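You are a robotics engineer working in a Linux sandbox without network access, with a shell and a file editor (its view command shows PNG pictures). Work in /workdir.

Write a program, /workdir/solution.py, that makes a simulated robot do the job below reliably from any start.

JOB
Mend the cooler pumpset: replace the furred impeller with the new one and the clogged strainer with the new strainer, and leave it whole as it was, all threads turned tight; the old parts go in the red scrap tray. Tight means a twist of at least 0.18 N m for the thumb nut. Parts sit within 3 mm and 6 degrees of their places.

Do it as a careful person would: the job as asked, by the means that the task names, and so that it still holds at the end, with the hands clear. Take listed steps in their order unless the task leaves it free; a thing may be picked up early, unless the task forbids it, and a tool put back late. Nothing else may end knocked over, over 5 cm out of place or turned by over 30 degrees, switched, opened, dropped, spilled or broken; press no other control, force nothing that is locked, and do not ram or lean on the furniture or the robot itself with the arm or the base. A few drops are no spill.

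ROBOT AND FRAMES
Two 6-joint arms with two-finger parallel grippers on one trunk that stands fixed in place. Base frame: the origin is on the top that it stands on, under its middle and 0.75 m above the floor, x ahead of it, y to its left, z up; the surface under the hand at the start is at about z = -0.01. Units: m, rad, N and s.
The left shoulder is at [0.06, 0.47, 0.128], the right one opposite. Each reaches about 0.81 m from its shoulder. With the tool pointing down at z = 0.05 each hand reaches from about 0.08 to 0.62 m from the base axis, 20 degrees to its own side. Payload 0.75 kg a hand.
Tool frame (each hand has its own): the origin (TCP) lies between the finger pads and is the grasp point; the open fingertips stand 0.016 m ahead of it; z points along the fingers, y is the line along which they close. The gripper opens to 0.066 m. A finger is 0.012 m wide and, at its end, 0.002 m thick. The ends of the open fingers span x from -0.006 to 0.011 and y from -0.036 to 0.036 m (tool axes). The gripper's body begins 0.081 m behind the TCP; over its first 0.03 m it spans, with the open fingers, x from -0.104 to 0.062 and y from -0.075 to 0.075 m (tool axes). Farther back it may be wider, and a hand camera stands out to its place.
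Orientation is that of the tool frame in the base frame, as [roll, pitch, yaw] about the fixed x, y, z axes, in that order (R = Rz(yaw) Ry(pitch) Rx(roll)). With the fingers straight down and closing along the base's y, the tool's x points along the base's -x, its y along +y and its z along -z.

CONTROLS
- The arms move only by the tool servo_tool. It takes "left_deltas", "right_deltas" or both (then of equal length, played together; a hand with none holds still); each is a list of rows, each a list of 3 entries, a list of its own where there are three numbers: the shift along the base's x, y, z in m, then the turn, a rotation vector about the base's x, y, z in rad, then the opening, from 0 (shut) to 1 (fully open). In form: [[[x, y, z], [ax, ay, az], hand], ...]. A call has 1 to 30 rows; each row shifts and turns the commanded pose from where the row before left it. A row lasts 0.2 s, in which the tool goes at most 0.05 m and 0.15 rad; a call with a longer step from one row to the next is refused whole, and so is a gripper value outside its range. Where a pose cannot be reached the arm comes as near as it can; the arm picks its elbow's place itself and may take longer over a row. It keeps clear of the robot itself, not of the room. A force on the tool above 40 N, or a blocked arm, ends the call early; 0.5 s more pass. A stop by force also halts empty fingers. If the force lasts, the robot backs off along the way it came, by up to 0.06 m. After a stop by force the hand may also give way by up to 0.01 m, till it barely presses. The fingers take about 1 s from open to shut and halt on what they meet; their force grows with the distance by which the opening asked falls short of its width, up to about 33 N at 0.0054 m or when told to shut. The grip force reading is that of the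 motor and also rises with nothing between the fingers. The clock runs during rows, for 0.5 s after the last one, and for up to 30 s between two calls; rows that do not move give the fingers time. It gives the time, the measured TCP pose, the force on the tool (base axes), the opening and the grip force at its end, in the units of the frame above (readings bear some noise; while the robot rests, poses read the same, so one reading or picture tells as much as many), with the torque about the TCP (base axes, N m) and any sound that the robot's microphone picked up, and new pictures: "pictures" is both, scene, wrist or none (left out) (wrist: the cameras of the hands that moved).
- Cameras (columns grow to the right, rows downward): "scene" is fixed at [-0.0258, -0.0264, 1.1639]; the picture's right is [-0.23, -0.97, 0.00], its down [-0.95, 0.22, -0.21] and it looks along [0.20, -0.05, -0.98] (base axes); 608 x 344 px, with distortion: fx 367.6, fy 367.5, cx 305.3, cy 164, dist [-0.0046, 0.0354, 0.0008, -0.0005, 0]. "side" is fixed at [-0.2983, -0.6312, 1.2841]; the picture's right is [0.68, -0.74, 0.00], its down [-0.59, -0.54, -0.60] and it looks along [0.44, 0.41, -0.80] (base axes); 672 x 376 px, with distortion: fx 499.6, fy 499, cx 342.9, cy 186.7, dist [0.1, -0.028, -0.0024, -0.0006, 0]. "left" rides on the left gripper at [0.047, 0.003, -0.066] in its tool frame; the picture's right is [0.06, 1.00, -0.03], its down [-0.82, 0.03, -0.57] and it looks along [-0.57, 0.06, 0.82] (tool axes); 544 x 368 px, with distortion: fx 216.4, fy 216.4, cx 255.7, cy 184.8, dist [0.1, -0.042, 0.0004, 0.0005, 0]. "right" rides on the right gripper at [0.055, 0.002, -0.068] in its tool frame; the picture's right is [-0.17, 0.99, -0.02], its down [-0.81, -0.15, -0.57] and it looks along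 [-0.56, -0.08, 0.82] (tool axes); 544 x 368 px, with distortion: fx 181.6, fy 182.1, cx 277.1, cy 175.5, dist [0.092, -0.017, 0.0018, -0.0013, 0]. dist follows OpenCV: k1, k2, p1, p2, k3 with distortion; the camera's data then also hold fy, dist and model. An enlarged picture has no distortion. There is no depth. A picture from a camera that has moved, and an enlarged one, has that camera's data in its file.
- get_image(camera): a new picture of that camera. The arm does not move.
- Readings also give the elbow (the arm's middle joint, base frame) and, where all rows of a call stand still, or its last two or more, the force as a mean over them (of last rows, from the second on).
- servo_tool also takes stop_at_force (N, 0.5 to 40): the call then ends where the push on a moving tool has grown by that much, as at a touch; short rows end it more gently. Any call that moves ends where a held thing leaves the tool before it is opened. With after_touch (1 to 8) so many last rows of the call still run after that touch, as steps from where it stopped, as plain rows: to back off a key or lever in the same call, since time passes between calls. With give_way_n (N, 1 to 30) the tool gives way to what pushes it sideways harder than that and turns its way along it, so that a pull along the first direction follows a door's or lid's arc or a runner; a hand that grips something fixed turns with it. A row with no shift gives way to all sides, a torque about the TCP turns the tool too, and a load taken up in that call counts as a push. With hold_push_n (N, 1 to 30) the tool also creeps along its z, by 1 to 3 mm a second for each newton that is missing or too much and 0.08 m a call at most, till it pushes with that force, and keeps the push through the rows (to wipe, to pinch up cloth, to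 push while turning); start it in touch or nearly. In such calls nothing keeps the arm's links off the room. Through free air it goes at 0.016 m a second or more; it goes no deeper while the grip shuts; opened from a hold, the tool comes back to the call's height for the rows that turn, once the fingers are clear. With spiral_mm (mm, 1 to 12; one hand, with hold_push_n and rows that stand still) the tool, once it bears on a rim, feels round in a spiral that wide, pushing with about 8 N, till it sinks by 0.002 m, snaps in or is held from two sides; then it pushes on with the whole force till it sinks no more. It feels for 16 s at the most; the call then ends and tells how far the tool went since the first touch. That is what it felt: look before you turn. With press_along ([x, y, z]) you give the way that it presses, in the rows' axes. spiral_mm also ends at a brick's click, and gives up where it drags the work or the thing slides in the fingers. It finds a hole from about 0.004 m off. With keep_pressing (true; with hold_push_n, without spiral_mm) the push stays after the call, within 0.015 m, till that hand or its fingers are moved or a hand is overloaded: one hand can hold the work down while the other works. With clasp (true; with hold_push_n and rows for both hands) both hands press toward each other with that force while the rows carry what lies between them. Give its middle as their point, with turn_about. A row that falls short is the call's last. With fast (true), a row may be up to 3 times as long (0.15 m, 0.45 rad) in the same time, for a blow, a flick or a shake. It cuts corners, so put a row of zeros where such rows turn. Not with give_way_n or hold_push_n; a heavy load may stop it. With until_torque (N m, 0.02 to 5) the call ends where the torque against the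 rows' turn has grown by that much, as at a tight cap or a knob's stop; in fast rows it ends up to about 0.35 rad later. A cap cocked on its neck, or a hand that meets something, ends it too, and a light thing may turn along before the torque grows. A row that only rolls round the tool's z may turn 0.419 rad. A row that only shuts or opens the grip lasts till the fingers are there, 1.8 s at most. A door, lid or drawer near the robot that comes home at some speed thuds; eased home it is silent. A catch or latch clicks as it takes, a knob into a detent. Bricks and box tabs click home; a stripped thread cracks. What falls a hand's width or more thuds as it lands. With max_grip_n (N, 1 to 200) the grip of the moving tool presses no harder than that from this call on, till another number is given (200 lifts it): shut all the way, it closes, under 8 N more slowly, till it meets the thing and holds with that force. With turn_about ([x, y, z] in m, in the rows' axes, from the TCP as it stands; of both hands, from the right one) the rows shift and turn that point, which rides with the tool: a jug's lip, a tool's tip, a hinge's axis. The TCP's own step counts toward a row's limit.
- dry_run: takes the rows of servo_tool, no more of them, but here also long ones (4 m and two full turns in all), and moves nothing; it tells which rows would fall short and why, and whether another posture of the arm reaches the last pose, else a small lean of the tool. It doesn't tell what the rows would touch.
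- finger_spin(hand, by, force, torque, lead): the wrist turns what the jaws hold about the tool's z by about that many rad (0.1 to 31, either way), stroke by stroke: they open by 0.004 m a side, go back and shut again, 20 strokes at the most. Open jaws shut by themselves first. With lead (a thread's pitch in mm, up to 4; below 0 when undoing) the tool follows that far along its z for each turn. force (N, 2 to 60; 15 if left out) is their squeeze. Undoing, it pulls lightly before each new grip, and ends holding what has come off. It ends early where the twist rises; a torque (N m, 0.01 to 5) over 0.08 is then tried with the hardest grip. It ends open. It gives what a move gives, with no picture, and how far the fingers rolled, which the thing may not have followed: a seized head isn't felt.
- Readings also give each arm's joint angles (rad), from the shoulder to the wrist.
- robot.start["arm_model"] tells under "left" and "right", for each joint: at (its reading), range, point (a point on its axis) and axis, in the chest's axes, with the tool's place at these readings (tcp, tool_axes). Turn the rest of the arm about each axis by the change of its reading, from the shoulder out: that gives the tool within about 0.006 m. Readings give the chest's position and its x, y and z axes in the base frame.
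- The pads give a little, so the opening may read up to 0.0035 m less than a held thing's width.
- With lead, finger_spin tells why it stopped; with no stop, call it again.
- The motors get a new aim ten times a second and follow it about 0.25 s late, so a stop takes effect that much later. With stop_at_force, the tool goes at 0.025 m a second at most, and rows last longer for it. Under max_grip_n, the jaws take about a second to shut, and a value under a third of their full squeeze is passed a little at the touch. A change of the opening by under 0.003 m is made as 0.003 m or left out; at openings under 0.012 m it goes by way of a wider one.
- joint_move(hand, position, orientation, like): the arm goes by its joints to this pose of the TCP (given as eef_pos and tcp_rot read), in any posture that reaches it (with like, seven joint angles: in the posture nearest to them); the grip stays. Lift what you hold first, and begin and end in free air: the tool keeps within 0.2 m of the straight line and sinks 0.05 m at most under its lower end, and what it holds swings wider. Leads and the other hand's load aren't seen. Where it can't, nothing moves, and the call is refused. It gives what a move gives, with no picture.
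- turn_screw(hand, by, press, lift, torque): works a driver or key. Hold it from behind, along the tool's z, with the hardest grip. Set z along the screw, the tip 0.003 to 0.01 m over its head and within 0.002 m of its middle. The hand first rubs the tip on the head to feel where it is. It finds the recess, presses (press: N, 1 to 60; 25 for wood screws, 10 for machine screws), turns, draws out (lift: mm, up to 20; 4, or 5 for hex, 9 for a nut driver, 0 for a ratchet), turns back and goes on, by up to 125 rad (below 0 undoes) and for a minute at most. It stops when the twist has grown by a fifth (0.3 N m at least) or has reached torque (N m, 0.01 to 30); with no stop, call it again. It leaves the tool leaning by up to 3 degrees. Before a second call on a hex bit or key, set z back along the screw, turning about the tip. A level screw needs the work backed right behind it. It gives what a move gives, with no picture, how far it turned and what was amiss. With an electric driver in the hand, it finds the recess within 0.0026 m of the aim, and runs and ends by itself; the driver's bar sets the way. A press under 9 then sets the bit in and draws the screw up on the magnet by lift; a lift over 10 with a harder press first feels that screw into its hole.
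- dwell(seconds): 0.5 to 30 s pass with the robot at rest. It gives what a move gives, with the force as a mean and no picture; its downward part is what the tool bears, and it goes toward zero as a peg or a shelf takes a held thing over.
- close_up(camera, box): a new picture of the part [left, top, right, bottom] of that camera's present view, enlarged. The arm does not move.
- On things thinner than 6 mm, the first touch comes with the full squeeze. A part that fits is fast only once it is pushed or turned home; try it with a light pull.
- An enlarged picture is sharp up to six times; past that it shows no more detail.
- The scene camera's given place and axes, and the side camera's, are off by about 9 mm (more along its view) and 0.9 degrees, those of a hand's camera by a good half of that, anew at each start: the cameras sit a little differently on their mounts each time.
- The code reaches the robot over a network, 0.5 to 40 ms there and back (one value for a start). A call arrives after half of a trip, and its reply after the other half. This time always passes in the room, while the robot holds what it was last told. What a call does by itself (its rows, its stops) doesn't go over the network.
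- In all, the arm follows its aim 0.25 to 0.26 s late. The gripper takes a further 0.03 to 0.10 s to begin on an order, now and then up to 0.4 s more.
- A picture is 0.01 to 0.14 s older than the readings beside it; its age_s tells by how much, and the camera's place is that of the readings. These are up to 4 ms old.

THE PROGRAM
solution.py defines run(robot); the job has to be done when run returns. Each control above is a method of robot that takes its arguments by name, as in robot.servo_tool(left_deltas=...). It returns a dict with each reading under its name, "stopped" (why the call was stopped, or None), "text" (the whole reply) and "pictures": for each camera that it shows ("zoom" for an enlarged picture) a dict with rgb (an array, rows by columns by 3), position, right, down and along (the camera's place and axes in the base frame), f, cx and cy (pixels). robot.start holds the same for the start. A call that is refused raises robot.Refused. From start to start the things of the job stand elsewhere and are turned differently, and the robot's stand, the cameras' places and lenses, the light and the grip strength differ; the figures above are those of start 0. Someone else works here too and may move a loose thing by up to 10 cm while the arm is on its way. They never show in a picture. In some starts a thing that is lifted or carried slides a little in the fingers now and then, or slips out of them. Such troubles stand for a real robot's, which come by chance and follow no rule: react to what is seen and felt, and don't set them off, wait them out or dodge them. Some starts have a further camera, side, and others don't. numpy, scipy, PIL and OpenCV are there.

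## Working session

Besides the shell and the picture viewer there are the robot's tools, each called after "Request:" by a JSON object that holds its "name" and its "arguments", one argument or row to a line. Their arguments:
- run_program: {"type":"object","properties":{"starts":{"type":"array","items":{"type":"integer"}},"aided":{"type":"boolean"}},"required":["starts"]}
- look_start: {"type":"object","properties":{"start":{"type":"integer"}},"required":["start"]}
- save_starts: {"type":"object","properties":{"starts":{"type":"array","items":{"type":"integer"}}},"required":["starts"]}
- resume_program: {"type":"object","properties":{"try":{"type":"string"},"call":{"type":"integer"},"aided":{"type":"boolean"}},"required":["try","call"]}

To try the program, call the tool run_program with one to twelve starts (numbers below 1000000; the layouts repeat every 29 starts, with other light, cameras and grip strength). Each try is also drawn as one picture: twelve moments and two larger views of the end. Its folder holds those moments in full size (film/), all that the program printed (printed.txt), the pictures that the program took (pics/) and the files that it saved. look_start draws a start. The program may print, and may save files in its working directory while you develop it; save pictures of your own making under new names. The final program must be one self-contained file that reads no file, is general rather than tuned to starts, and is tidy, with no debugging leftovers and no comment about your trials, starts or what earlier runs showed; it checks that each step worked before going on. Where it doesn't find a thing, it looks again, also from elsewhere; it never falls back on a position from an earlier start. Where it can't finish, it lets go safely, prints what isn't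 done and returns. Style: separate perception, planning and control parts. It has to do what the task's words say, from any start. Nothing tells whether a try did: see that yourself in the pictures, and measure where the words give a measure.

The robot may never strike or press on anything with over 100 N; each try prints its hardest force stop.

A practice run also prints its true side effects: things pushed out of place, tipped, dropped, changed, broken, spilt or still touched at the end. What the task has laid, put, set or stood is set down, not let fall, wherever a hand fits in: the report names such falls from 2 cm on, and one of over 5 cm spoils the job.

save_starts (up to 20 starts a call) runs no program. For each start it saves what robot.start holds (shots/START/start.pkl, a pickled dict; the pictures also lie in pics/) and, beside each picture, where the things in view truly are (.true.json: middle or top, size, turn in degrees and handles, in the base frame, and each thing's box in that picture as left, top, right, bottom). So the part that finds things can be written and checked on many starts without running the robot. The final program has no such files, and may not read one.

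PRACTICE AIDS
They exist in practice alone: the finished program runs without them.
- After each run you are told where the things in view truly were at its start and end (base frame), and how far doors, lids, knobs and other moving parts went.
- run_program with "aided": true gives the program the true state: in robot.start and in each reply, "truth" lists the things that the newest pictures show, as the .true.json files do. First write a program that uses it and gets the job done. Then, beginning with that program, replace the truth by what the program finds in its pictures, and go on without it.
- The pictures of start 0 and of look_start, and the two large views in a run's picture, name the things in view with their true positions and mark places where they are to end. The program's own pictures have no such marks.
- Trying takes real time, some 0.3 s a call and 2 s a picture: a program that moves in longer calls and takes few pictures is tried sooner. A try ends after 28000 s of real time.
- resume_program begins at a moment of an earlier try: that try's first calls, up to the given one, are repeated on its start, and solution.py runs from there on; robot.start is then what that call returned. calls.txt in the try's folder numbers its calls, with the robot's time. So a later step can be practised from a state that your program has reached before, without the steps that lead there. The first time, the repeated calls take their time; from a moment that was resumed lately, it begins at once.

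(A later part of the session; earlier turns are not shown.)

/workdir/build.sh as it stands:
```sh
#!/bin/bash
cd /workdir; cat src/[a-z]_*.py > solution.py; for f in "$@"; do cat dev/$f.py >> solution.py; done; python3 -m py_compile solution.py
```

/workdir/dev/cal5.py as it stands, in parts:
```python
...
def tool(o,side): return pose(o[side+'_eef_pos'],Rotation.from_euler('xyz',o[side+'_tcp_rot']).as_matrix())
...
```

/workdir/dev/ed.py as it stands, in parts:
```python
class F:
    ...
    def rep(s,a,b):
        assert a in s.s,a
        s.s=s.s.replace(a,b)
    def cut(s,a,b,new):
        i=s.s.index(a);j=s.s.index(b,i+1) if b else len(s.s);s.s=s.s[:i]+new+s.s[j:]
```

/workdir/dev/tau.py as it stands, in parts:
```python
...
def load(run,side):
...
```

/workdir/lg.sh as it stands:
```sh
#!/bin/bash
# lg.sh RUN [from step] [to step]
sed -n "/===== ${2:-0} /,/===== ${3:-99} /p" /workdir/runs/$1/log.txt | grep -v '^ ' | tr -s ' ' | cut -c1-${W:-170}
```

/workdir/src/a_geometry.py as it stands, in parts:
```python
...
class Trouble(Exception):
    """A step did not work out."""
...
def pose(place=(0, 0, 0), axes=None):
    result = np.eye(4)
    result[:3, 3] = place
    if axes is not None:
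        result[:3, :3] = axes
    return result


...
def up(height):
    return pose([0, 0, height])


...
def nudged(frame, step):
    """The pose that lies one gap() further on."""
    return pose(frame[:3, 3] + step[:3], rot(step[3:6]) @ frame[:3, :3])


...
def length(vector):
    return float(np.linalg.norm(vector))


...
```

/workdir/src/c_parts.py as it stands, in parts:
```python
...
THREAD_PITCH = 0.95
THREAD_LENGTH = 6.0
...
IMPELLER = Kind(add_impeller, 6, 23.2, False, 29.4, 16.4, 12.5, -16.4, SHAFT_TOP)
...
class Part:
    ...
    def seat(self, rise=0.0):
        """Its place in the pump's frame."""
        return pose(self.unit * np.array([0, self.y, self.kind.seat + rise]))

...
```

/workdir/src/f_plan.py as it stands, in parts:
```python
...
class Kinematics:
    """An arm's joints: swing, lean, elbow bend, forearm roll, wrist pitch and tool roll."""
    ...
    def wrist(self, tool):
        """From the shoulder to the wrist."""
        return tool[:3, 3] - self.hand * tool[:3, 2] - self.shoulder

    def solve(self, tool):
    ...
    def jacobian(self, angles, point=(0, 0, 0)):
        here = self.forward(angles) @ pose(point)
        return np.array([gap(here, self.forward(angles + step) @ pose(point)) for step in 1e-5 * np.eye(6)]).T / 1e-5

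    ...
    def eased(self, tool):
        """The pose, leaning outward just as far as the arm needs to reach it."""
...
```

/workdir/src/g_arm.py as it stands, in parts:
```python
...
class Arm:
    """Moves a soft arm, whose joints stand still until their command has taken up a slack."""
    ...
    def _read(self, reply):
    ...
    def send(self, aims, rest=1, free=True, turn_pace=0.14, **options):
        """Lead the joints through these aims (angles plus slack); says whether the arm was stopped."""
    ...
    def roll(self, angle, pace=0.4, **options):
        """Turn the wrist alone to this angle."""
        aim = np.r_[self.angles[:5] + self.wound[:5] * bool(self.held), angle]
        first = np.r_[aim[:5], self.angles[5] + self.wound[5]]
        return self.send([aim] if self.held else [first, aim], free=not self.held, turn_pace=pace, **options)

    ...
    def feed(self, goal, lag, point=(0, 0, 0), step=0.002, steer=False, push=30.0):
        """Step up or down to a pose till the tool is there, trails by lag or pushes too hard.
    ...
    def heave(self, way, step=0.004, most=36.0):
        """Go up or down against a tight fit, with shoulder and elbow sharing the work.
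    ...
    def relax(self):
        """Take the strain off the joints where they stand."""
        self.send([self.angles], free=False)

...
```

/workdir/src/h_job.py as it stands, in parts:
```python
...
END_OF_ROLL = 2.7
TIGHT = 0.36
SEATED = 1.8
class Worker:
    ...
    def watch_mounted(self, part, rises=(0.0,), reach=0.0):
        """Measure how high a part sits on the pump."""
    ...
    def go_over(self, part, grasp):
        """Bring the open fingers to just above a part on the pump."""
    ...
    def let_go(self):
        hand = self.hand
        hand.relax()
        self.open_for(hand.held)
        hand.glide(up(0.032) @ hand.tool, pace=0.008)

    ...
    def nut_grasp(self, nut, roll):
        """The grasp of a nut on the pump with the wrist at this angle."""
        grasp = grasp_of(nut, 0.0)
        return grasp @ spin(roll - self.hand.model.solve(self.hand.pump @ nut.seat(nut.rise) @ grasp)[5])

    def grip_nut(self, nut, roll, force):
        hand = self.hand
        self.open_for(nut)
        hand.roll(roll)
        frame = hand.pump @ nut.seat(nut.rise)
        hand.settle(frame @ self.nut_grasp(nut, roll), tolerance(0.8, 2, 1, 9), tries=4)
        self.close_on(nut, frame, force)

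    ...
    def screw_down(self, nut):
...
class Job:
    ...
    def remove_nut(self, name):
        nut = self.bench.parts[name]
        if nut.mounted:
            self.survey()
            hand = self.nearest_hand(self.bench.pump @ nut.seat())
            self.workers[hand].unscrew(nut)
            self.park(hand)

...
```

```bash
cd /workdir && cat > dev/hv.py <<'E'
import sys,pickle
sys.path.insert(0,'/workdir/dev')
from lib import *
run,a,b=sys.argv[1],int(sys.argv[2]),int(sys.argv[3])
tr=pickle.load(open(f'/workdir/runs/{run}/trace.pkl','rb'))
st=pickle.load(open(sorted(glob.glob('/workdir/shots/*/start.pkl'))[0],'rb'))
q0=None;cmd=None
for n,name,k,r in tr:
    if a<=n<=b and name=='servo_tool':
        s='left' if 'left_deltas' in k else 'right'
        class R: start=st
        if q0 is None: A=Arm(R,s)
        A._read(r)
        if q0 is None: q0=A.angles;p0=A.tool[:3,3].copy();cmd=A.tool.copy();J=A.model.jacobian(A.angles,(0,0,-A.model.hand));u=A.model.wrist(A.tool)*[1,1,0];print('q',q0,'r',length(u));u/=length(u);print('Jr',u@J[:3,1:3],'Jz',J[2,1:3])
        else:
            for row in k[s+'_deltas']: cmd=nudged(cmd,np.r_[row[0],row[1]])
        d=(A.tool[:3,3]-p0)*1e3
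        print(n,'r %.1f z %.1f'%(d@u,d[2]),'Fr %.0f Fz %.0f'%(A.force@u,A.force[2]),'dq',np.round((A.angles-q0)[[1,2,4]]*1e3),'lead',np.round((A.model.solve(cmd)-A.angles)[[1,2,4]]*1e3),'eff',A.effort[[1,2,4]],'STOP' if r['stopped'] else '')
        if r['stopped']: cmd=A.tool.copy()
E
python3 dev/hv.py 015_start3 298 327; python3 dev/hv.py 015_start6 327 342; grep -E 'close_on|heave|feed|=====' runs/014_start6/log.txt | cut -c1-100 | head
```

```text
q [-1.26  0.84  0.74  0.11  1.59 -1.84] r 0.5280646381722661
Jr [ 0.2 -0. ] Jz [-0.53 -0.3 ]
298 r 0.0 z 0.0 Fr 24 Fz 8 dq [0. 0. 0.] lead [0. 0. 0.] eff [-0.24  2.58 -0.33] 
299 r 0.2 z 0.1 Fr -1 Fz -10 dq [ 2. -4.  3.] lead [-4. -7.  3.] eff [-4.29 -2.58 -0.11] 
300 r 0.2 z 0.3 Fr -24 Fz -20 dq [ 4. -7.  6.] lead [ -4. -17.  13.] eff [-4.98 -5.41  0.38] 
301 r 0.0 z 0.2 Fr 16 Fz -8 dq [ 4. -8.  8.] lead [-31.  -1.  -4.] eff [-6.92 -2.12 -0.26] 
302 r 0.0 z 0.2 Fr 12 Fz -8 dq [ 4. -8.  8.] lead [-36.  -6.   1.] eff [-6.07 -2.16 -0.28] 
303 r 0.1 z 0.2 Fr -2 Fz -19 dq [ 5. -9.  9.] lead [-41. -10.   4.] eff [-8.81 -5.01  0.32] 
304 r -0.0 z 0.4 Fr -5 Fz -24 dq [ 4. -8.  9.] lead [-46. -14.   7.] eff [-10.86  -6.53   0.39] 
305 r -0.1 z 2.2 Fr -10 Fz -28 dq [  4. -15.  15.] lead [-51. -13.   5.] eff [-11.59  -7.54   0.31] 
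306 r -0.2 z 3.4 Fr -0 Fz -23 dq [  5. -20.  21.] lead [-59.  -9.  -1.] eff [-11.37  -6.33   0.16] 
307 r -0.2 z 3.3 Fr 7 Fz -23 dq [  5. -20.  21.] lead [-68.  -7.  -4.] eff [-12.96  -6.58  -0.13] 
308 r -0.2 z 3.3 Fr 8 Fz -22 dq [  5. -20.  21.] lead [-76.  -5.  -8.] eff [-12.74  -6.22   0.05] 
309 r -0.1 z 3.3 Fr 18 Fz -17 dq [  5. -20.  20.] lead [-85.  -3. -11.] eff [-12.08  -4.78  -0.07] 
310 r -0.3 z 3.2 Fr 30 Fz -16 dq [  4. -18.  20.] lead [-93.  -3. -13.] eff [-13.93  -4.54  -0.2 ] 
311 r -0.1 z 3.3 Fr 21 Fz -17 dq [  4. -18.  19.] lead [-101.   -2.  -15.] eff [-12.85  -4.71   0.14] 
312 r 0.1 z 4.2 Fr 14 Fz 9 dq [  3. -19.  19.] lead [-108.   -1.  -16.] eff [2.55 3.09 0.08] STOP
313 r 0.3 z 4.1 Fr -10 Fz -10 dq [  6. -24.  23.] lead [-25.   5.  -4.] eff [-2.11 -2.17  0.26] 
314 r 0.2 z 4.5 Fr -27 Fz -25 dq [ 12. -35.  34.] lead [-26.  -9.   5.] eff [-7.05 -6.79  0.33] 
315 r 0.1 z 5.7 Fr -25 Fz -26 dq [ 13. -41.  41.] lead [-25. -17.  12.] eff [-7.5  -6.82  0.41] 
316 r -0.0 z 8.1 Fr -19 Fz -27 dq [ 13. -49.  49.] lead [-49.  -5.   1.] eff [-9.54 -7.21  0.37] 
317 r -0.0 z 8.1 Fr -8 Fz -23 dq [ 13. -49.  49.] lead [-55.  -7.   3.] eff [-9.7  -6.13  0.36] 
318 r -0.0 z 8.3 Fr -10 Fz -28 dq [ 15. -53.  52.] lead [-63.  -7.   2.] eff [-11.91  -7.65   0.37] 
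319 r -0.1 z 8.3 Fr 7 Fz -21 dq [ 14. -52.  52.] lead [-71.  -7.   1.] eff [-12.36  -6.18  -0.1 ] 
320 r -0.1 z 8.3 Fr 5 Fz -23 dq [ 12. -49.  49.] lead [-76. -10.   3.] eff [-12.44  -6.26   0.35] 
321 r -0.1 z 8.3 Fr 4 Fz -26 dq [ 12. -49.  49.] lead [-82. -14.   6.] eff [-13.76  -7.14   0.35] 
322 r -0.1 z 13.1 Fr 28 Fz -10 dq [ 13. -66.  65.] lead [-88.  -0.  -8.] eff [-11.13  -3.31  -0.34] 
323 r 0.2 z 13.9 Fr 3 Fz 0 dq [ 13. -69.  67.] lead [-99.   8. -16.] eff [0.14 0.46 0.07] STOP
324 r 0.3 z 13.7 Fr -5 Fz -9 dq [ 14. -69.  66.] lead [-23.   0.   0.] eff [-3.01 -2.12  0.19] 
325 r 0.4 z 18.8 Fr -11 Fz -7 dq [ 15. -88.  83.] lead [-16.  -2.  -0.] eff [-0.55 -1.28  0.24] 
326 r -0.0 z 19.3 Fr -9 Fz -8 dq [ 15. -91.  88.] lead [-14. -16.  10.] eff [-1.43 -1.59  0.28] 
327 r 0.1 z 27.8 Fr -16 Fz -8 dq [  16. -120.  113.] lead [-10.  -3.  -0.] eff [ 0.24 -1.26  0.29] 
q [-1.22  0.79  0.75  0.13  1.43 -0.81] r 0.5169246139010658
Jr [0.22 0.01] Jz [-0.52 -0.3 ]
327 r 0.0 z 0.0 Fr 7 Fz 3 dq [0. 0. 0.] lead [0. 0. 0.] eff [-0.03  0.77 -0.36] 
328 r 0.0 z 0.0 Fr -25 Fz -17 dq [ 3. -6.  7.] lead [ 2. -9.  7.] eff [-1.93 -3.81  0.56] 
329 r 0.0 z 0.0 Fr 3 Fz -8 dq [ 3. -6.  6.] lead [-27.  -5.   4.] eff [-4.52 -2.13  0.04] 
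330 r -0.7 z 0.8 Fr -10 Fz -21 dq [  3. -10.  13.] lead [-31.  -7.   2.] eff [-7.23 -5.11  0.59] 
331 r -0.9 z 1.3 Fr -1 Fz -18 dq [ 2. -9. 14.] lead [-35. -11.   1.] eff [-8.41 -5.04 -0.17] 
332 r -1.0 z 2.9 Fr -10 Fz -20 dq [  2. -14.  19.] lead [-39. -10.  -4.] eff [-6.74 -4.95  0.38] 
333 r -0.9 z 4.1 Fr -8 Fz -18 dq [  3. -20.  23.] lead [-46.  -7. -12.] eff [-6.84 -5.01 -0.24] 
334 r -0.9 z 4.2 Fr -11 Fz -22 dq [  2. -18.  22.] lead [-53.  -7. -17.] eff [-8.53 -6.22 -0.15] 
335 r -0.5 z 4.3 Fr -0 Fz -15 dq [  2. -19.  21.] lead [-60.  -7. -20.] eff [-7.56 -4.55 -0.4 ] 
336 r -0.2 z 4.7 Fr 5 Fz -14 dq [  2. -20.  20.] lead [-67.  -6. -22.] eff [-8.51 -4.52 -0.57] 
337 r -0.1 z 4.7 Fr -5 Fz -19 dq [  2. -19.  18.] lead [-74.  -6. -23.] eff [-8.51 -5.57 -0.28] 
338 r -0.1 z 4.8 Fr 5 Fz -19 dq [  4. -23.  22.] lead [-83.  -3. -27.] eff [-10.86  -5.89  -0.53] 
339 r -0.1 z 4.8 Fr 17 Fz -12 dq [  2. -20.  20.] lead [-91.  -2. -29.] eff [-10.06  -4.    -0.69] 
340 r -0.0 z 4.9 Fr 25 Fz -11 dq [  3. -21.  20.] lead [-99.   0. -32.] eff [-11.39  -3.86  -0.74] 
341 r -0.0 z 4.9 Fr 6 Fz -21 dq [  1. -19.  18.] lead [-106.   -0.  -31.] eff [-11.47  -6.    -0.15] 
342 r 0.0 z 4.7 Fr -3 Fz -3 dq [  3. -21.  20.] lead [-1.  8. -6.] eff [ 0.18 -0.12  0.33] 
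[296 0] ===== 5 scrap the furred impeller
[311 451] close_on 15.8 of 18.1 hold [-2.14  0.64 32.74] [11.67 -0.63]
[312 452] feed left 23.7 F [-10.2  20.7 -13.7] err [ 0.    0.   23.66 -0.02 -0.05  0.07]
[318 458] heave left -5.0 F [-3.6  7.3 -9.5] wound [ -0.73 -10.34 -12.51   2.2    5.25  -1.11]
[337 479] feed left 15.0 F [ 3.6 -1.4 12.9] err [  0.13   0.06 -14.96   0.26   0.04   0.08]
[341 483] ===== 6 fit the new impeller
    checkpoint(job,k);log('=====',k,text);action(*a)
```

```bash
cd /workdir && for s in 33 3 6 1; do for k in 9 11; do echo == $s $k; W=240 ./lg.sh 015_start$s $k $((k+2)) | grep -E 'watch_mounted|TROUBLE' | sed -E 's/.*watch_mounted ([0-9.]+) ([0-9.]+) rise ([-0-9.]+).*/\3(\2)/; s/.*TROUBLE.*/T/' | tr '\n' ' '; echo; done; done; for s in 33 3 6 1; do for k in 1 2; do echo == $s $k; W=240 ./lg.sh 015_start$s $k $((k+1)) | grep -E 'watch_mounted|TROUBLE' | sed -E 's/.*watch_mounted ([0-9.]+) ([0-9.]+) rise ([-0-9.]+).*/\3(\2)/; s/.*TROUBLE.*/T/' | tr '\n' ' '; echo; done; done; W=200 ./lg.sh 015_start1 10 11 | head -40
```

```text
== 33 9
5.22(0.64) 7.35(0.71) 6.70(0.69) 5.20(0.69) 4.61(0.71) 3.57(0.69) 2.88(0.64) 2.13(0.68) 1.54(0.66) 0.40(0.68) -0.17(0.75) T 1.70(0.69) 1.09(0.69) 0.04(0.72) 
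== 33 11
T 5.58(0.64) 5.91(0.70) 5.63(0.69) 3.86(0.61) 2.92(0.63) 3.23(0.60) 1.20(0.59) 1.24(0.59) 0.25(0.53) -0.72(0.57) -0.16(0.57) T 
== 3 9
4.25(0.63) 7.38(0.69) 6.69(0.70) 3.77(0.77) 2.97(0.76) 2.26(0.77) 1.44(0.75) 0.85(0.77) 0.06(0.68) -0.48(0.75) T 2.44(0.78) 1.77(0.75) -0.15(0.67) -0.25(0.70) -0.59(0.76) 
== 3 11
3.87(0.62) 4.02(0.74) 4.16(0.79) 4.39(0.65) 3.67(0.66) 2.94(0.66) 2.20(0.70) 1.35(0.68) 0.39(0.69) 0.14(0.65) 
== 6 9
4.13(0.68) 6.51(0.75) 6.15(0.76) 4.67(0.76) 3.83(0.75) 3.29(0.74) 2.45(0.73) 1.66(0.74) 0.91(0.76) 0.22(0.72) -0.01(0.71) 
== 6 11
5.41(0.74) 5.38(0.83) 5.85(0.85) 5.09(0.79) 4.38(0.77) 3.79(0.79) 3.46(0.78) 2.81(0.77) 2.07(0.77) 1.33(0.74) 0.48(0.81) 1.16(0.77) 0.08(0.78) 0.56(0.63) 
== 1 9
7.25(0.67) 8.60(0.71) 8.21(0.72) 6.89(0.83) 6.28(0.83) 5.53(0.78) 4.92(0.80) 4.06(0.81) 3.39(0.81) 2.69(0.84) 1.91(0.85) 1.06(0.80) 0.30(0.83) T 2.23(0.69) 1.35(0.73) 1.42(0.83) 1.09(0.79) 0.38(0.81) T 2.08(0.70) 1.49(0.72) 1.32(0.73) 0.99(0.76) T 1.75(0.75) 1.44(0.73) 0.09(0.83) T 1.77(0.71) 1.58(0.73) 1.21(0.77) 0.58(0.71) 
== 1 11
7.06(0.69) 7.66(0.71) 7.49(0.68) 6.02(0.71) 5.28(0.69) 4.54(0.71) 3.77(0.71) 3.05(0.71) 2.25(0.71) 1.58(0.73) 0.91(0.67) 0.12(0.71) 
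== 33 1
0.32(0.78) -0.05(0.74) 1.39(0.66) 2.22(0.66) 2.94(0.69) 3.93(0.68) 4.96(0.65) 5.56(0.65) 
== 33 2
2.07(0.68) 2.16(0.61) 2.78(0.62) 2.92(0.58) 4.10(0.63) 5.24(0.60) 6.02(0.59) 
== 3 1
1.20(0.77) -0.05(0.76) 1.86(0.78) 2.63(0.73) 3.45(0.77) 4.37(0.77) 5.10(0.74) 
== 3 2
1.79(0.76) 1.54(0.76) 1.30(0.67) 2.04(0.68) 2.94(0.67) 3.75(0.68) 4.42(0.67) 
== 6 1
0.40(0.80) -0.60(0.77) 1.35(0.77) 2.23(0.75) 3.03(0.75) 3.84(0.77) 4.69(0.76) 5.50(0.76) 
== 6 2
1.08(0.87) 0.77(0.86) 1.22(0.77) 1.89(0.79) 2.81(0.78) 3.59(0.78) 4.56(0.76) 5.19(0.78) 
== 1 1
3.44(0.84) 2.98(0.82) 3.51(0.77) 4.34(0.77) 5.19(0.75) 5.94(0.76) 6.94(0.72) 
== 1 2
0.80(0.74) 0.98(0.71) 1.26(0.66) 2.17(0.70) 3.01(0.66) 3.71(0.69) 4.59(0.68) 5.54(0.68) 6.23(0.68) 7.02(0.68) 
[568 722] ===== 10 turn the right nut tight
[572 731] watch_mounted 0.63 0.71 rise 8.60 [ 1. 1. 0. -0.03 0.07 0. ] tool [-0.59 -2.66 87.92] [-0.62 -0.89] w 0.0325
[574 733] watch_mounted 0.63 0.72 rise 8.21 [ 0.85 0.99 0. -0.07 0.02 -0. ] tool [-0.93 -1.51 69.68] [-0.37 -0.25] w 0.0325
[576 735] roll -2.697 cmd -2.697 twist 0.01 False
[579 739] close_on 23.1 of 23.4 hold [ 0.53 1.94 43.59] [-0.02 -0.27]
[581 741] feed left 8.0 F [ 7.1 6.6 12.5] err [ 0. -0.1 -8. -0. 0. -0.11]
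[582 745] roll 2.188 cmd 2.196 twist 0.07 False
[583 745] watch_mounted 0.78 0.83 rise 6.89 [ 0.34 1. 0. -0.11 0.21 -0.01] tool [-0.13 -1.38 44.22] [0.59 0.75] w 0.0231
[585 750] roll -2.701 cmd -2.704 twist -0.03 False
[588 754] close_on 23.0 of 23.4 hold [-0.33 0.48 44.93] [ 0.17 -0.09]
[590 756] feed left 8.1 F [2. 2.5 5. ] err [ 0. -0.1 -8.1 0. 0. 0. ]
[591 759] roll 2.193 cmd 2.202 twist 0.03 False
[592 759] watch_mounted 0.77 0.83 rise 6.28 [ 0.16 1.12 0. -0.16 0.19 -0.01] tool [-0.12 -0.82 44.79] [0.3 0.07] w 0.023
[594 764] roll -2.700 cmd -2.698 twist -0.03 False
[597 767] close_on 23.2 of 23.4 hold [-0.04 0.44 43.7 ] [0.26 0.17]
[599 769] feed left 8.0 F [ 4.2 5.8 10. ] err [ 0. -0.1 -8. -0.02 0.05 0. ]
[600 773] roll 2.201 cmd 2.204 twist 0.07 False
[601 773] watch_mounted 0.78 0.78 rise 5.53 [ 0.23 1.07 0. -0.23 0.1 -0.01] tool [-0.08 -0.91 43.66] [ 0.43 -0.17] w 0.0232
[603 778] roll -2.685 cmd -2.695 twist -0.04 False
[605 780] close_on 23.0 of 23.4 hold [-0.82 0.23 45.66] [0.42 0.18]
[607 782] feed left 8.0 F [4.5 6.6 8.5] err [ 0. -0.1 -8. 0. 0. 0. ]
[608 786] roll 2.183 cmd 2.193 twist 0.08 False
[609 786] watch_mounted 0.79 0.80 rise 4.92 [ 0.19 1.14 0. -0.19 0.16 -0.01] tool [-0.11 -0.31 45.49] [0.41 0.12] w 0.023
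[611 791] roll -2.702 cmd -2.707 twist -0.01 False
[614 794] close_on 23.1 of 23.4 hold [-1.01 0.78 45.88] [ 0.31 -0.32]
[616 796] feed left 7.9 F [ 6.3 6.4 12.7] err [ 0. -0.1 -7.9 -0.2 0.16 -0. ]
[617 800] roll 2.197 cmd 2.203 twist 0.07 False
[618 800] watch_mounted 0.75 0.81 rise 4.06 [ 0.23 1.06 -0. -0.18 0.14 -0.01] tool [-0.12 -0.18 45.95] [0.03 0.81] w 0.0231
[620 805] roll -2.692 cmd -2.697 twist -0.05 False
[623 808] close_on 23.1 of 23.4 hold [-0.62 0.89 45.05] [ 0.42 -0.26]
[624 812] roll 2.190 cmd 2.202 twist 0.09 False
[625 812] watch_mounted 0.78 0.81 rise 3.39 [ 0.2 1.09 0. -0.19 0.05 -0.01] tool [-0.09 -0.23 45.97] [-0. 0.24] w 0.0231
[627 817] roll -2.699 cmd -2.698 twist -0.02 False
[631 821] close_on 23.0 of 23.4 hold [-0.51 0.58 43.66] [ 0.2 -0.04]
[632 825] roll 2.195 cmd 2.206 twist 0.08 False
[633 825] watch_mounted 0.79 0.84 rise 2.69 [ 0.24 1.07 0. -0.28 -0.04 -0. ] tool [-0.16 0.92 44.74] [-0.23 0.51] w 0.023
[635 830] roll -2.688 cmd -2.694 twist -0.06 False
[640 835] close_on 23.1 of 23.4 hold [-0.24 0.34 44.52] [-0.05 -0.04]
[641 839] roll 2.191 cmd 2.196 twist 0.09 False
[642 839] watch_mounted 0.79 0.85 rise 1.91 [ 0.24 1.07 -0. -0.24 -0.01 -0.01] tool [ 0.02 -0.06 45.1 ] [-0.45 -0.07] w 0.023
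```

```bash
cd /workdir && grep -n '!!' runs/015_start33/log.txt | cut -c1-330 | sed -n 1,14p; python3 - <<'E'
import sys,pickle
sys.path.insert(0,'/workdir/dev')
from lib import *
st=pickle.load(open(sorted(glob.glob('/workdir/shots/*/start.pkl'))[0],'rb'))
print(st['arm_model']['left']['range']);K=Kinematics(st,'left');print(K.limits.round(3).tolist())
tr=pickle.load(open('/workdir/runs/015_start33/trace.pkl','rb'))
for n,name,k,r in tr:
    if n in(376,378):
        T=pose(r['left_eef_pos'],Rotation.from_euler('xyz',r['left_tcp_rot']).as_matrix());print(n,r['left_joint angles'],K.solve(T).round(3).tolist(),T[:3,3],len(k['left_deltas']))
        if n==376:T0=T
        else:
            for row in k['left_deltas']:
                T0=nudged(T0,np.r_[row[0],row[1]]);print('  ',K.solve(T0).round(3).tolist(),T0[:3,3])
E
```

```text
117:[325 482]    !! servo_tool ['stopped in row 2 (left hand): the force on the tool passed its limit at 40 N (the readings are from after the stop); the commanded pose is now the measured one']
120:[338 494]    !! servo_tool ['stopped in row 2 (left hand): the force on the tool passed its limit at 40 N (the readings are from after the stop); the commanded pose is now the measured one']
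123:[349 505]    !! servo_tool ['stopped in row 2 (left hand): the force on the tool passed its limit at 40 N (the readings are from after the stop); the commanded pose is now the measured one']
125:[350 506] !! TROUBLE the furred impeller does not come off ['run', 'attempt', 'move', 'take_off', 'draw_off']
133:[378 550]    !! servo_tool ['left hand out of reach, approached as far as the arm can: row 21 (row 21: joint 5 at its end (1 is at the shoulder); short by 0.019 m and 0.105 rad)']
134:[378 550] !! TROUBLE the left arm was stopped on its way ['attempt', 'move', 'set_down', 'travel', 'glide']
141:[408 598] !! TROUBLE the furred impeller is not where it was ['run', 'attempt', 'move', 'pick_up', 'watch_standing']
254:[721 1009]    !! servo_tool ['stopped in row 13 (right hand): the torque grew by the amount asked; the commanded pose is now the measured one']
267:[734 1023]    !! servo_tool ['stopped in row 2 (right hand): the held thing left the tool; the commanded pose is now the measured one']
268:[734 1023] !! TROUBLE the right nut slipped from the fingers ['fasten_nut', 'screw_down', 'tighten', 'roll', 'send']
273:[753 1065]    !! servo_tool ['stopped in row 14 (right hand): the torque grew by the amount asked; the commanded pose is now the measured one']
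283:[770 1092] !! TROUBLE the left nut is not where it was ['run', 'attempt', 'move', 'pick_up', 'watch_standing']
332:[887 1274]    !! servo_tool ['stopped in row 13 (right hand): the torque grew by the amount asked; the commanded pose is now the measured one']
340:[895 1282]    !! servo_tool ['stopped in row 3 (right hand): the held thing left the tool; the commanded pose is now the measured one']
[[-3.05433, 3.05433], [-1.81514, 1.22173], [0.0, 0.0], [0.03491, 3.10669], [-3.05433, 3.05433], [-1.8326, 2.19911], [-3.05433, 3.05433]]
[[-5.138, 0.971], [-1.619, 1.418], [-0.161, 2.911], [-3.054, 3.055], [-1.833, 2.199], [-5.136, 0.973]]
376 [1.094, 0.545, 0.0, 0.99, 0.215, 1.227, 2.601] [-1.093, 0.74, 0.793, -0.214, 1.227, -2.601] [ 0.29 -0.06  0.18] 3
378 [0.812, 0.709, 0.0, 0.553, 0.089, 2.197, 0.522] [-0.812, 0.905, 0.356, -0.089, 2.198, -0.524] [0.37 0.12 0.22] 29
   [-1.093, 0.774, 0.715, -0.21, 1.297, -2.621] [ 0.29 -0.07  0.19]
   [-1.093, 0.79, 0.628, -0.206, 1.371, -2.638] [ 0.29 -0.07  0.21]
   [-1.077, 0.788, 0.621, -0.206, 1.417, -2.516] [ 0.3  -0.05  0.21]
   [-1.063, 0.788, 0.614, -0.201, 1.463, -2.404] [ 0.3  -0.04  0.21]
   [-1.048, 0.789, 0.606, -0.194, 1.507, -2.291] [ 0.31 -0.03  0.21]
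   [-1.034, 0.789, 0.599, -0.187, 1.551, -2.177] [ 0.31 -0.02  0.21]
   [-1.019, 0.79, 0.593, -0.181, 1.593, -2.062] [ 0.31 -0.01  0.21]
   [-1.005, 0.791, 0.586, -0.174, 1.635, -1.947] [ 0.32 -0.    0.21]
   [-0.99, 0.793, 0.58, -0.167, 1.675, -1.832] [0.32 0.01 0.21]
   [-0.975, 0.795, 0.574, -0.159, 1.714, -1.715] [0.33 0.02 0.21]
   [-0.961, 0.797, 0.568, -0.15, 1.753, -1.598] [0.33 0.03 0.21]
   [-0.946, 0.799, 0.563, -0.141, 1.79, -1.48] [0.34 0.04 0.21]
   [-0.931, 0.802, 0.558, -0.131, 1.826, -1.361] [0.34 0.05 0.21]
   [-0.916, 0.805, 0.554, -0.12, 1.861, -1.241] [0.34 0.06 0.21]
   [-0.901, 0.808, 0.549, -0.108, 1.896, -1.121] [0.35 0.07 0.21]
   [-0.886, 0.812, 0.545, -0.096, 1.929, -1.0] [0.35 0.08 0.21]
   [-0.871, 0.816, 0.541, -0.083, 1.962, -0.878] [0.36 0.09 0.21]
   [-0.855, 0.82, 0.537, -0.068, 1.994, -0.755] [0.36 0.1  0.21]
   [-0.84, 0.825, 0.533, -0.053, 2.025, -0.631] [0.37 0.11 0.21]
   [-0.824, 0.804, 0.558, -0.037, 2.04, -0.506] [0.37 0.13 0.21]
   [-0.809, 0.756, 0.594, -0.018, 2.032, -0.38] [0.37 0.14 0.22]
   [-0.794, 0.742, 0.621, 0.0, 2.029, -0.255] [0.38 0.15 0.22]
   [-0.778, 0.729, 0.646, 0.02, 2.029, -0.13] [0.38 0.16 0.22]
   [-0.763, 0.718, 0.668, 0.04, 2.029, -0.005] [0.38 0.17 0.22]
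   [-0.763, 0.73, 0.751, 0.035, 1.961, -0.016] [0.39 0.17 0.19]
   [-0.762, 0.767, 0.778, 0.034, 1.934, -0.017] [0.39 0.17 0.17]
   [-0.762, 0.803, 0.806, 0.033, 1.907, -0.018] [0.39 0.17 0.14]
   [-0.762, 0.838, 0.851, 0.032, 1.857, -0.02] [0.39 0.17 0.11]
   [-0.762, 0.838, 0.851, 0.032, 1.857, -0.02] [0.39 0.17 0.11]
```

```bash
cd /workdir && cat dev/ed.py && PYTHONPATH=dev python3 - <<'E'
from ed import F
with F('g') as f:
    f.cut('    def heave(','    def relax(','''    def heave(self, way, step=0.002, most=35.0):
        """Go up or down against a tight fit, easing off any sideways force. Returns the way that is left."""
        start, sign, done = self.tool, np.sign(way), 0.0
        for _ in range(int(abs(way) / step) + 6):
            slopes = self.model.jacobian(self.angles, (0, 0, -self.model.hand))[:3]
            wound = np.clip(self.wound, -self.slack, self.slack)
            wound[1:3] = (self.wound + self.GIVE * (np.r_[0.8 * self.force[:2], 2.5 * sign] @ slopes))[1:3]
            stopped = self.send([self.model.solve(self.model.eased(up(sign * (done + step)) @ start)) + wound],
                                free=False)
            done = sign * (self.tool[2, 3] - start[2, 3])
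            if stopped or done > abs(way) - step / 3 or -sign * self.force[2] > most:
                break
        return abs(way) - done

''')
with F('f') as f:
    f.rep('room.min() < 0.05 or room[5]','room.min() < 0.11 or room[5]')
    f.rep('self.limits[4, 1] - 0.04','self.limits[4, 1] - 0.1')
with F('h') as f:
    f.rep('''TIGHT = 0.36
''','''SNUG, FIRM, TIGHT = 0.17, 0.28, 0.36   # twists as the wrist reads them, friction included
''')
    f.rep('''        for _ in range(3):
            way = hand.feed(up(way) @ hand.tool, 0.004, step=0.004)
''','''        way = hand.feed(up(way) @ hand.tool, 0.0025, step=0.003)
        for _ in range(4):
''')
    f.rep('hand.heave(-part.rise * part.unit - 0.012, 0.003, 33.0 if part.kind is IMPELLER else 15.0)','hand.heave(-part.rise * part.unit - 0.012, most=33.0 if part.kind is IMPELLER else 15.0)')
    f.cut('    def screw_down(','# =====','''    def screw_down(self, nut):
        """Turn a nut down; says whether it came tight on its seat."""
        hand, tight = self.hand, False
        self.go_over(nut, self.nut_grasp(nut, -END_OF_ROLL))
        for _ in range(14):
            starting = nut.rise > 0.7 * THREAD_LENGTH
            self.grip_nut(nut, -END_OF_ROLL, 12 if starting else 200)
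            if starting:
                hand.feed(up(-0.008) @ hand.tool, 0.0015, step=0.001)
            tight = self.wind(2 * END_OF_ROLL if nut.rise > 3.0 else 0.3)
            nut.rise -= 0.5 * THREAD_PITCH
            self.watch_mounted(nut)
            if tight:
                break
        self.let_go()
        return tight and nut.rise < SEATED + 0.7

    def wind(self, stride):
        """Turn the held nut by one stroke, feeling its twist after each stride; says whether it is tight."""
        hand, firm = self.hand, 0
        while hand.command[5] < END_OF_ROLL - 0.1:
            aim = hand.angles[5] + hand.wound[5] + (0.06 if hand.effort[5] > SNUG else stride)
            hand.roll(min(aim, END_OF_ROLL), rest=2)
            firm += hand.effort[5] > FIRM
            if firm > (1 if hand.effort[5] > TIGHT else 6):
                return True
        return False


''')
E
grep -n "class Job" -B8 src/h_job.py | head -20; sed -i 's/^MAXT=5/MAXT=9/' dev/trace.py; ./build.sh debug trace
```

```text
class F:
    def __init__(s,n):
        import glob
        s.p=n if '/' in n else glob.glob(f'/workdir/src/{n}_*.py')[0];s.s=open(s.p).read()
    def __enter__(s): return s
    def __exit__(s,t,*a):
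        if t is None: open(s.p,'w').write(s.s)
    def rep(s,a,b):
        assert a in s.s,a
        s.s=s.s.replace(a,b)
    def cut(s,a,b,new):
        i=s.s.index(a);j=s.s.index(b,i+1) if b else len(s.s);s.s=s.s[:i]+new+s.s[j:]
321-                return True
322-        return False
323-
324-
325-# ======================================================================================
326-# The job
327-# ======================================================================================
328-
329:class Job:
```

```bash
cd /workdir && PYTHONPATH=dev python3 - <<'E'
from ed import F
with F('h') as f:
    f.rep('''            hand.roll(min(aim, END_OF_ROLL), rest=2)
''','''            if hand.roll(min(aim, END_OF_ROLL), rest=2):
                raise Trouble(f"the {hand.side} hand was stopped in its turn")
''')
    f.rep('''        self.workers[hand].screw_down(nut)
''','''        if not self.workers[hand].screw_down(nut):
            self.remove_nut(name)
            raise Trouble(f"the {name} did not run down its thread")
''')
E
./build.sh debug trace
```

```text
(no output)
```

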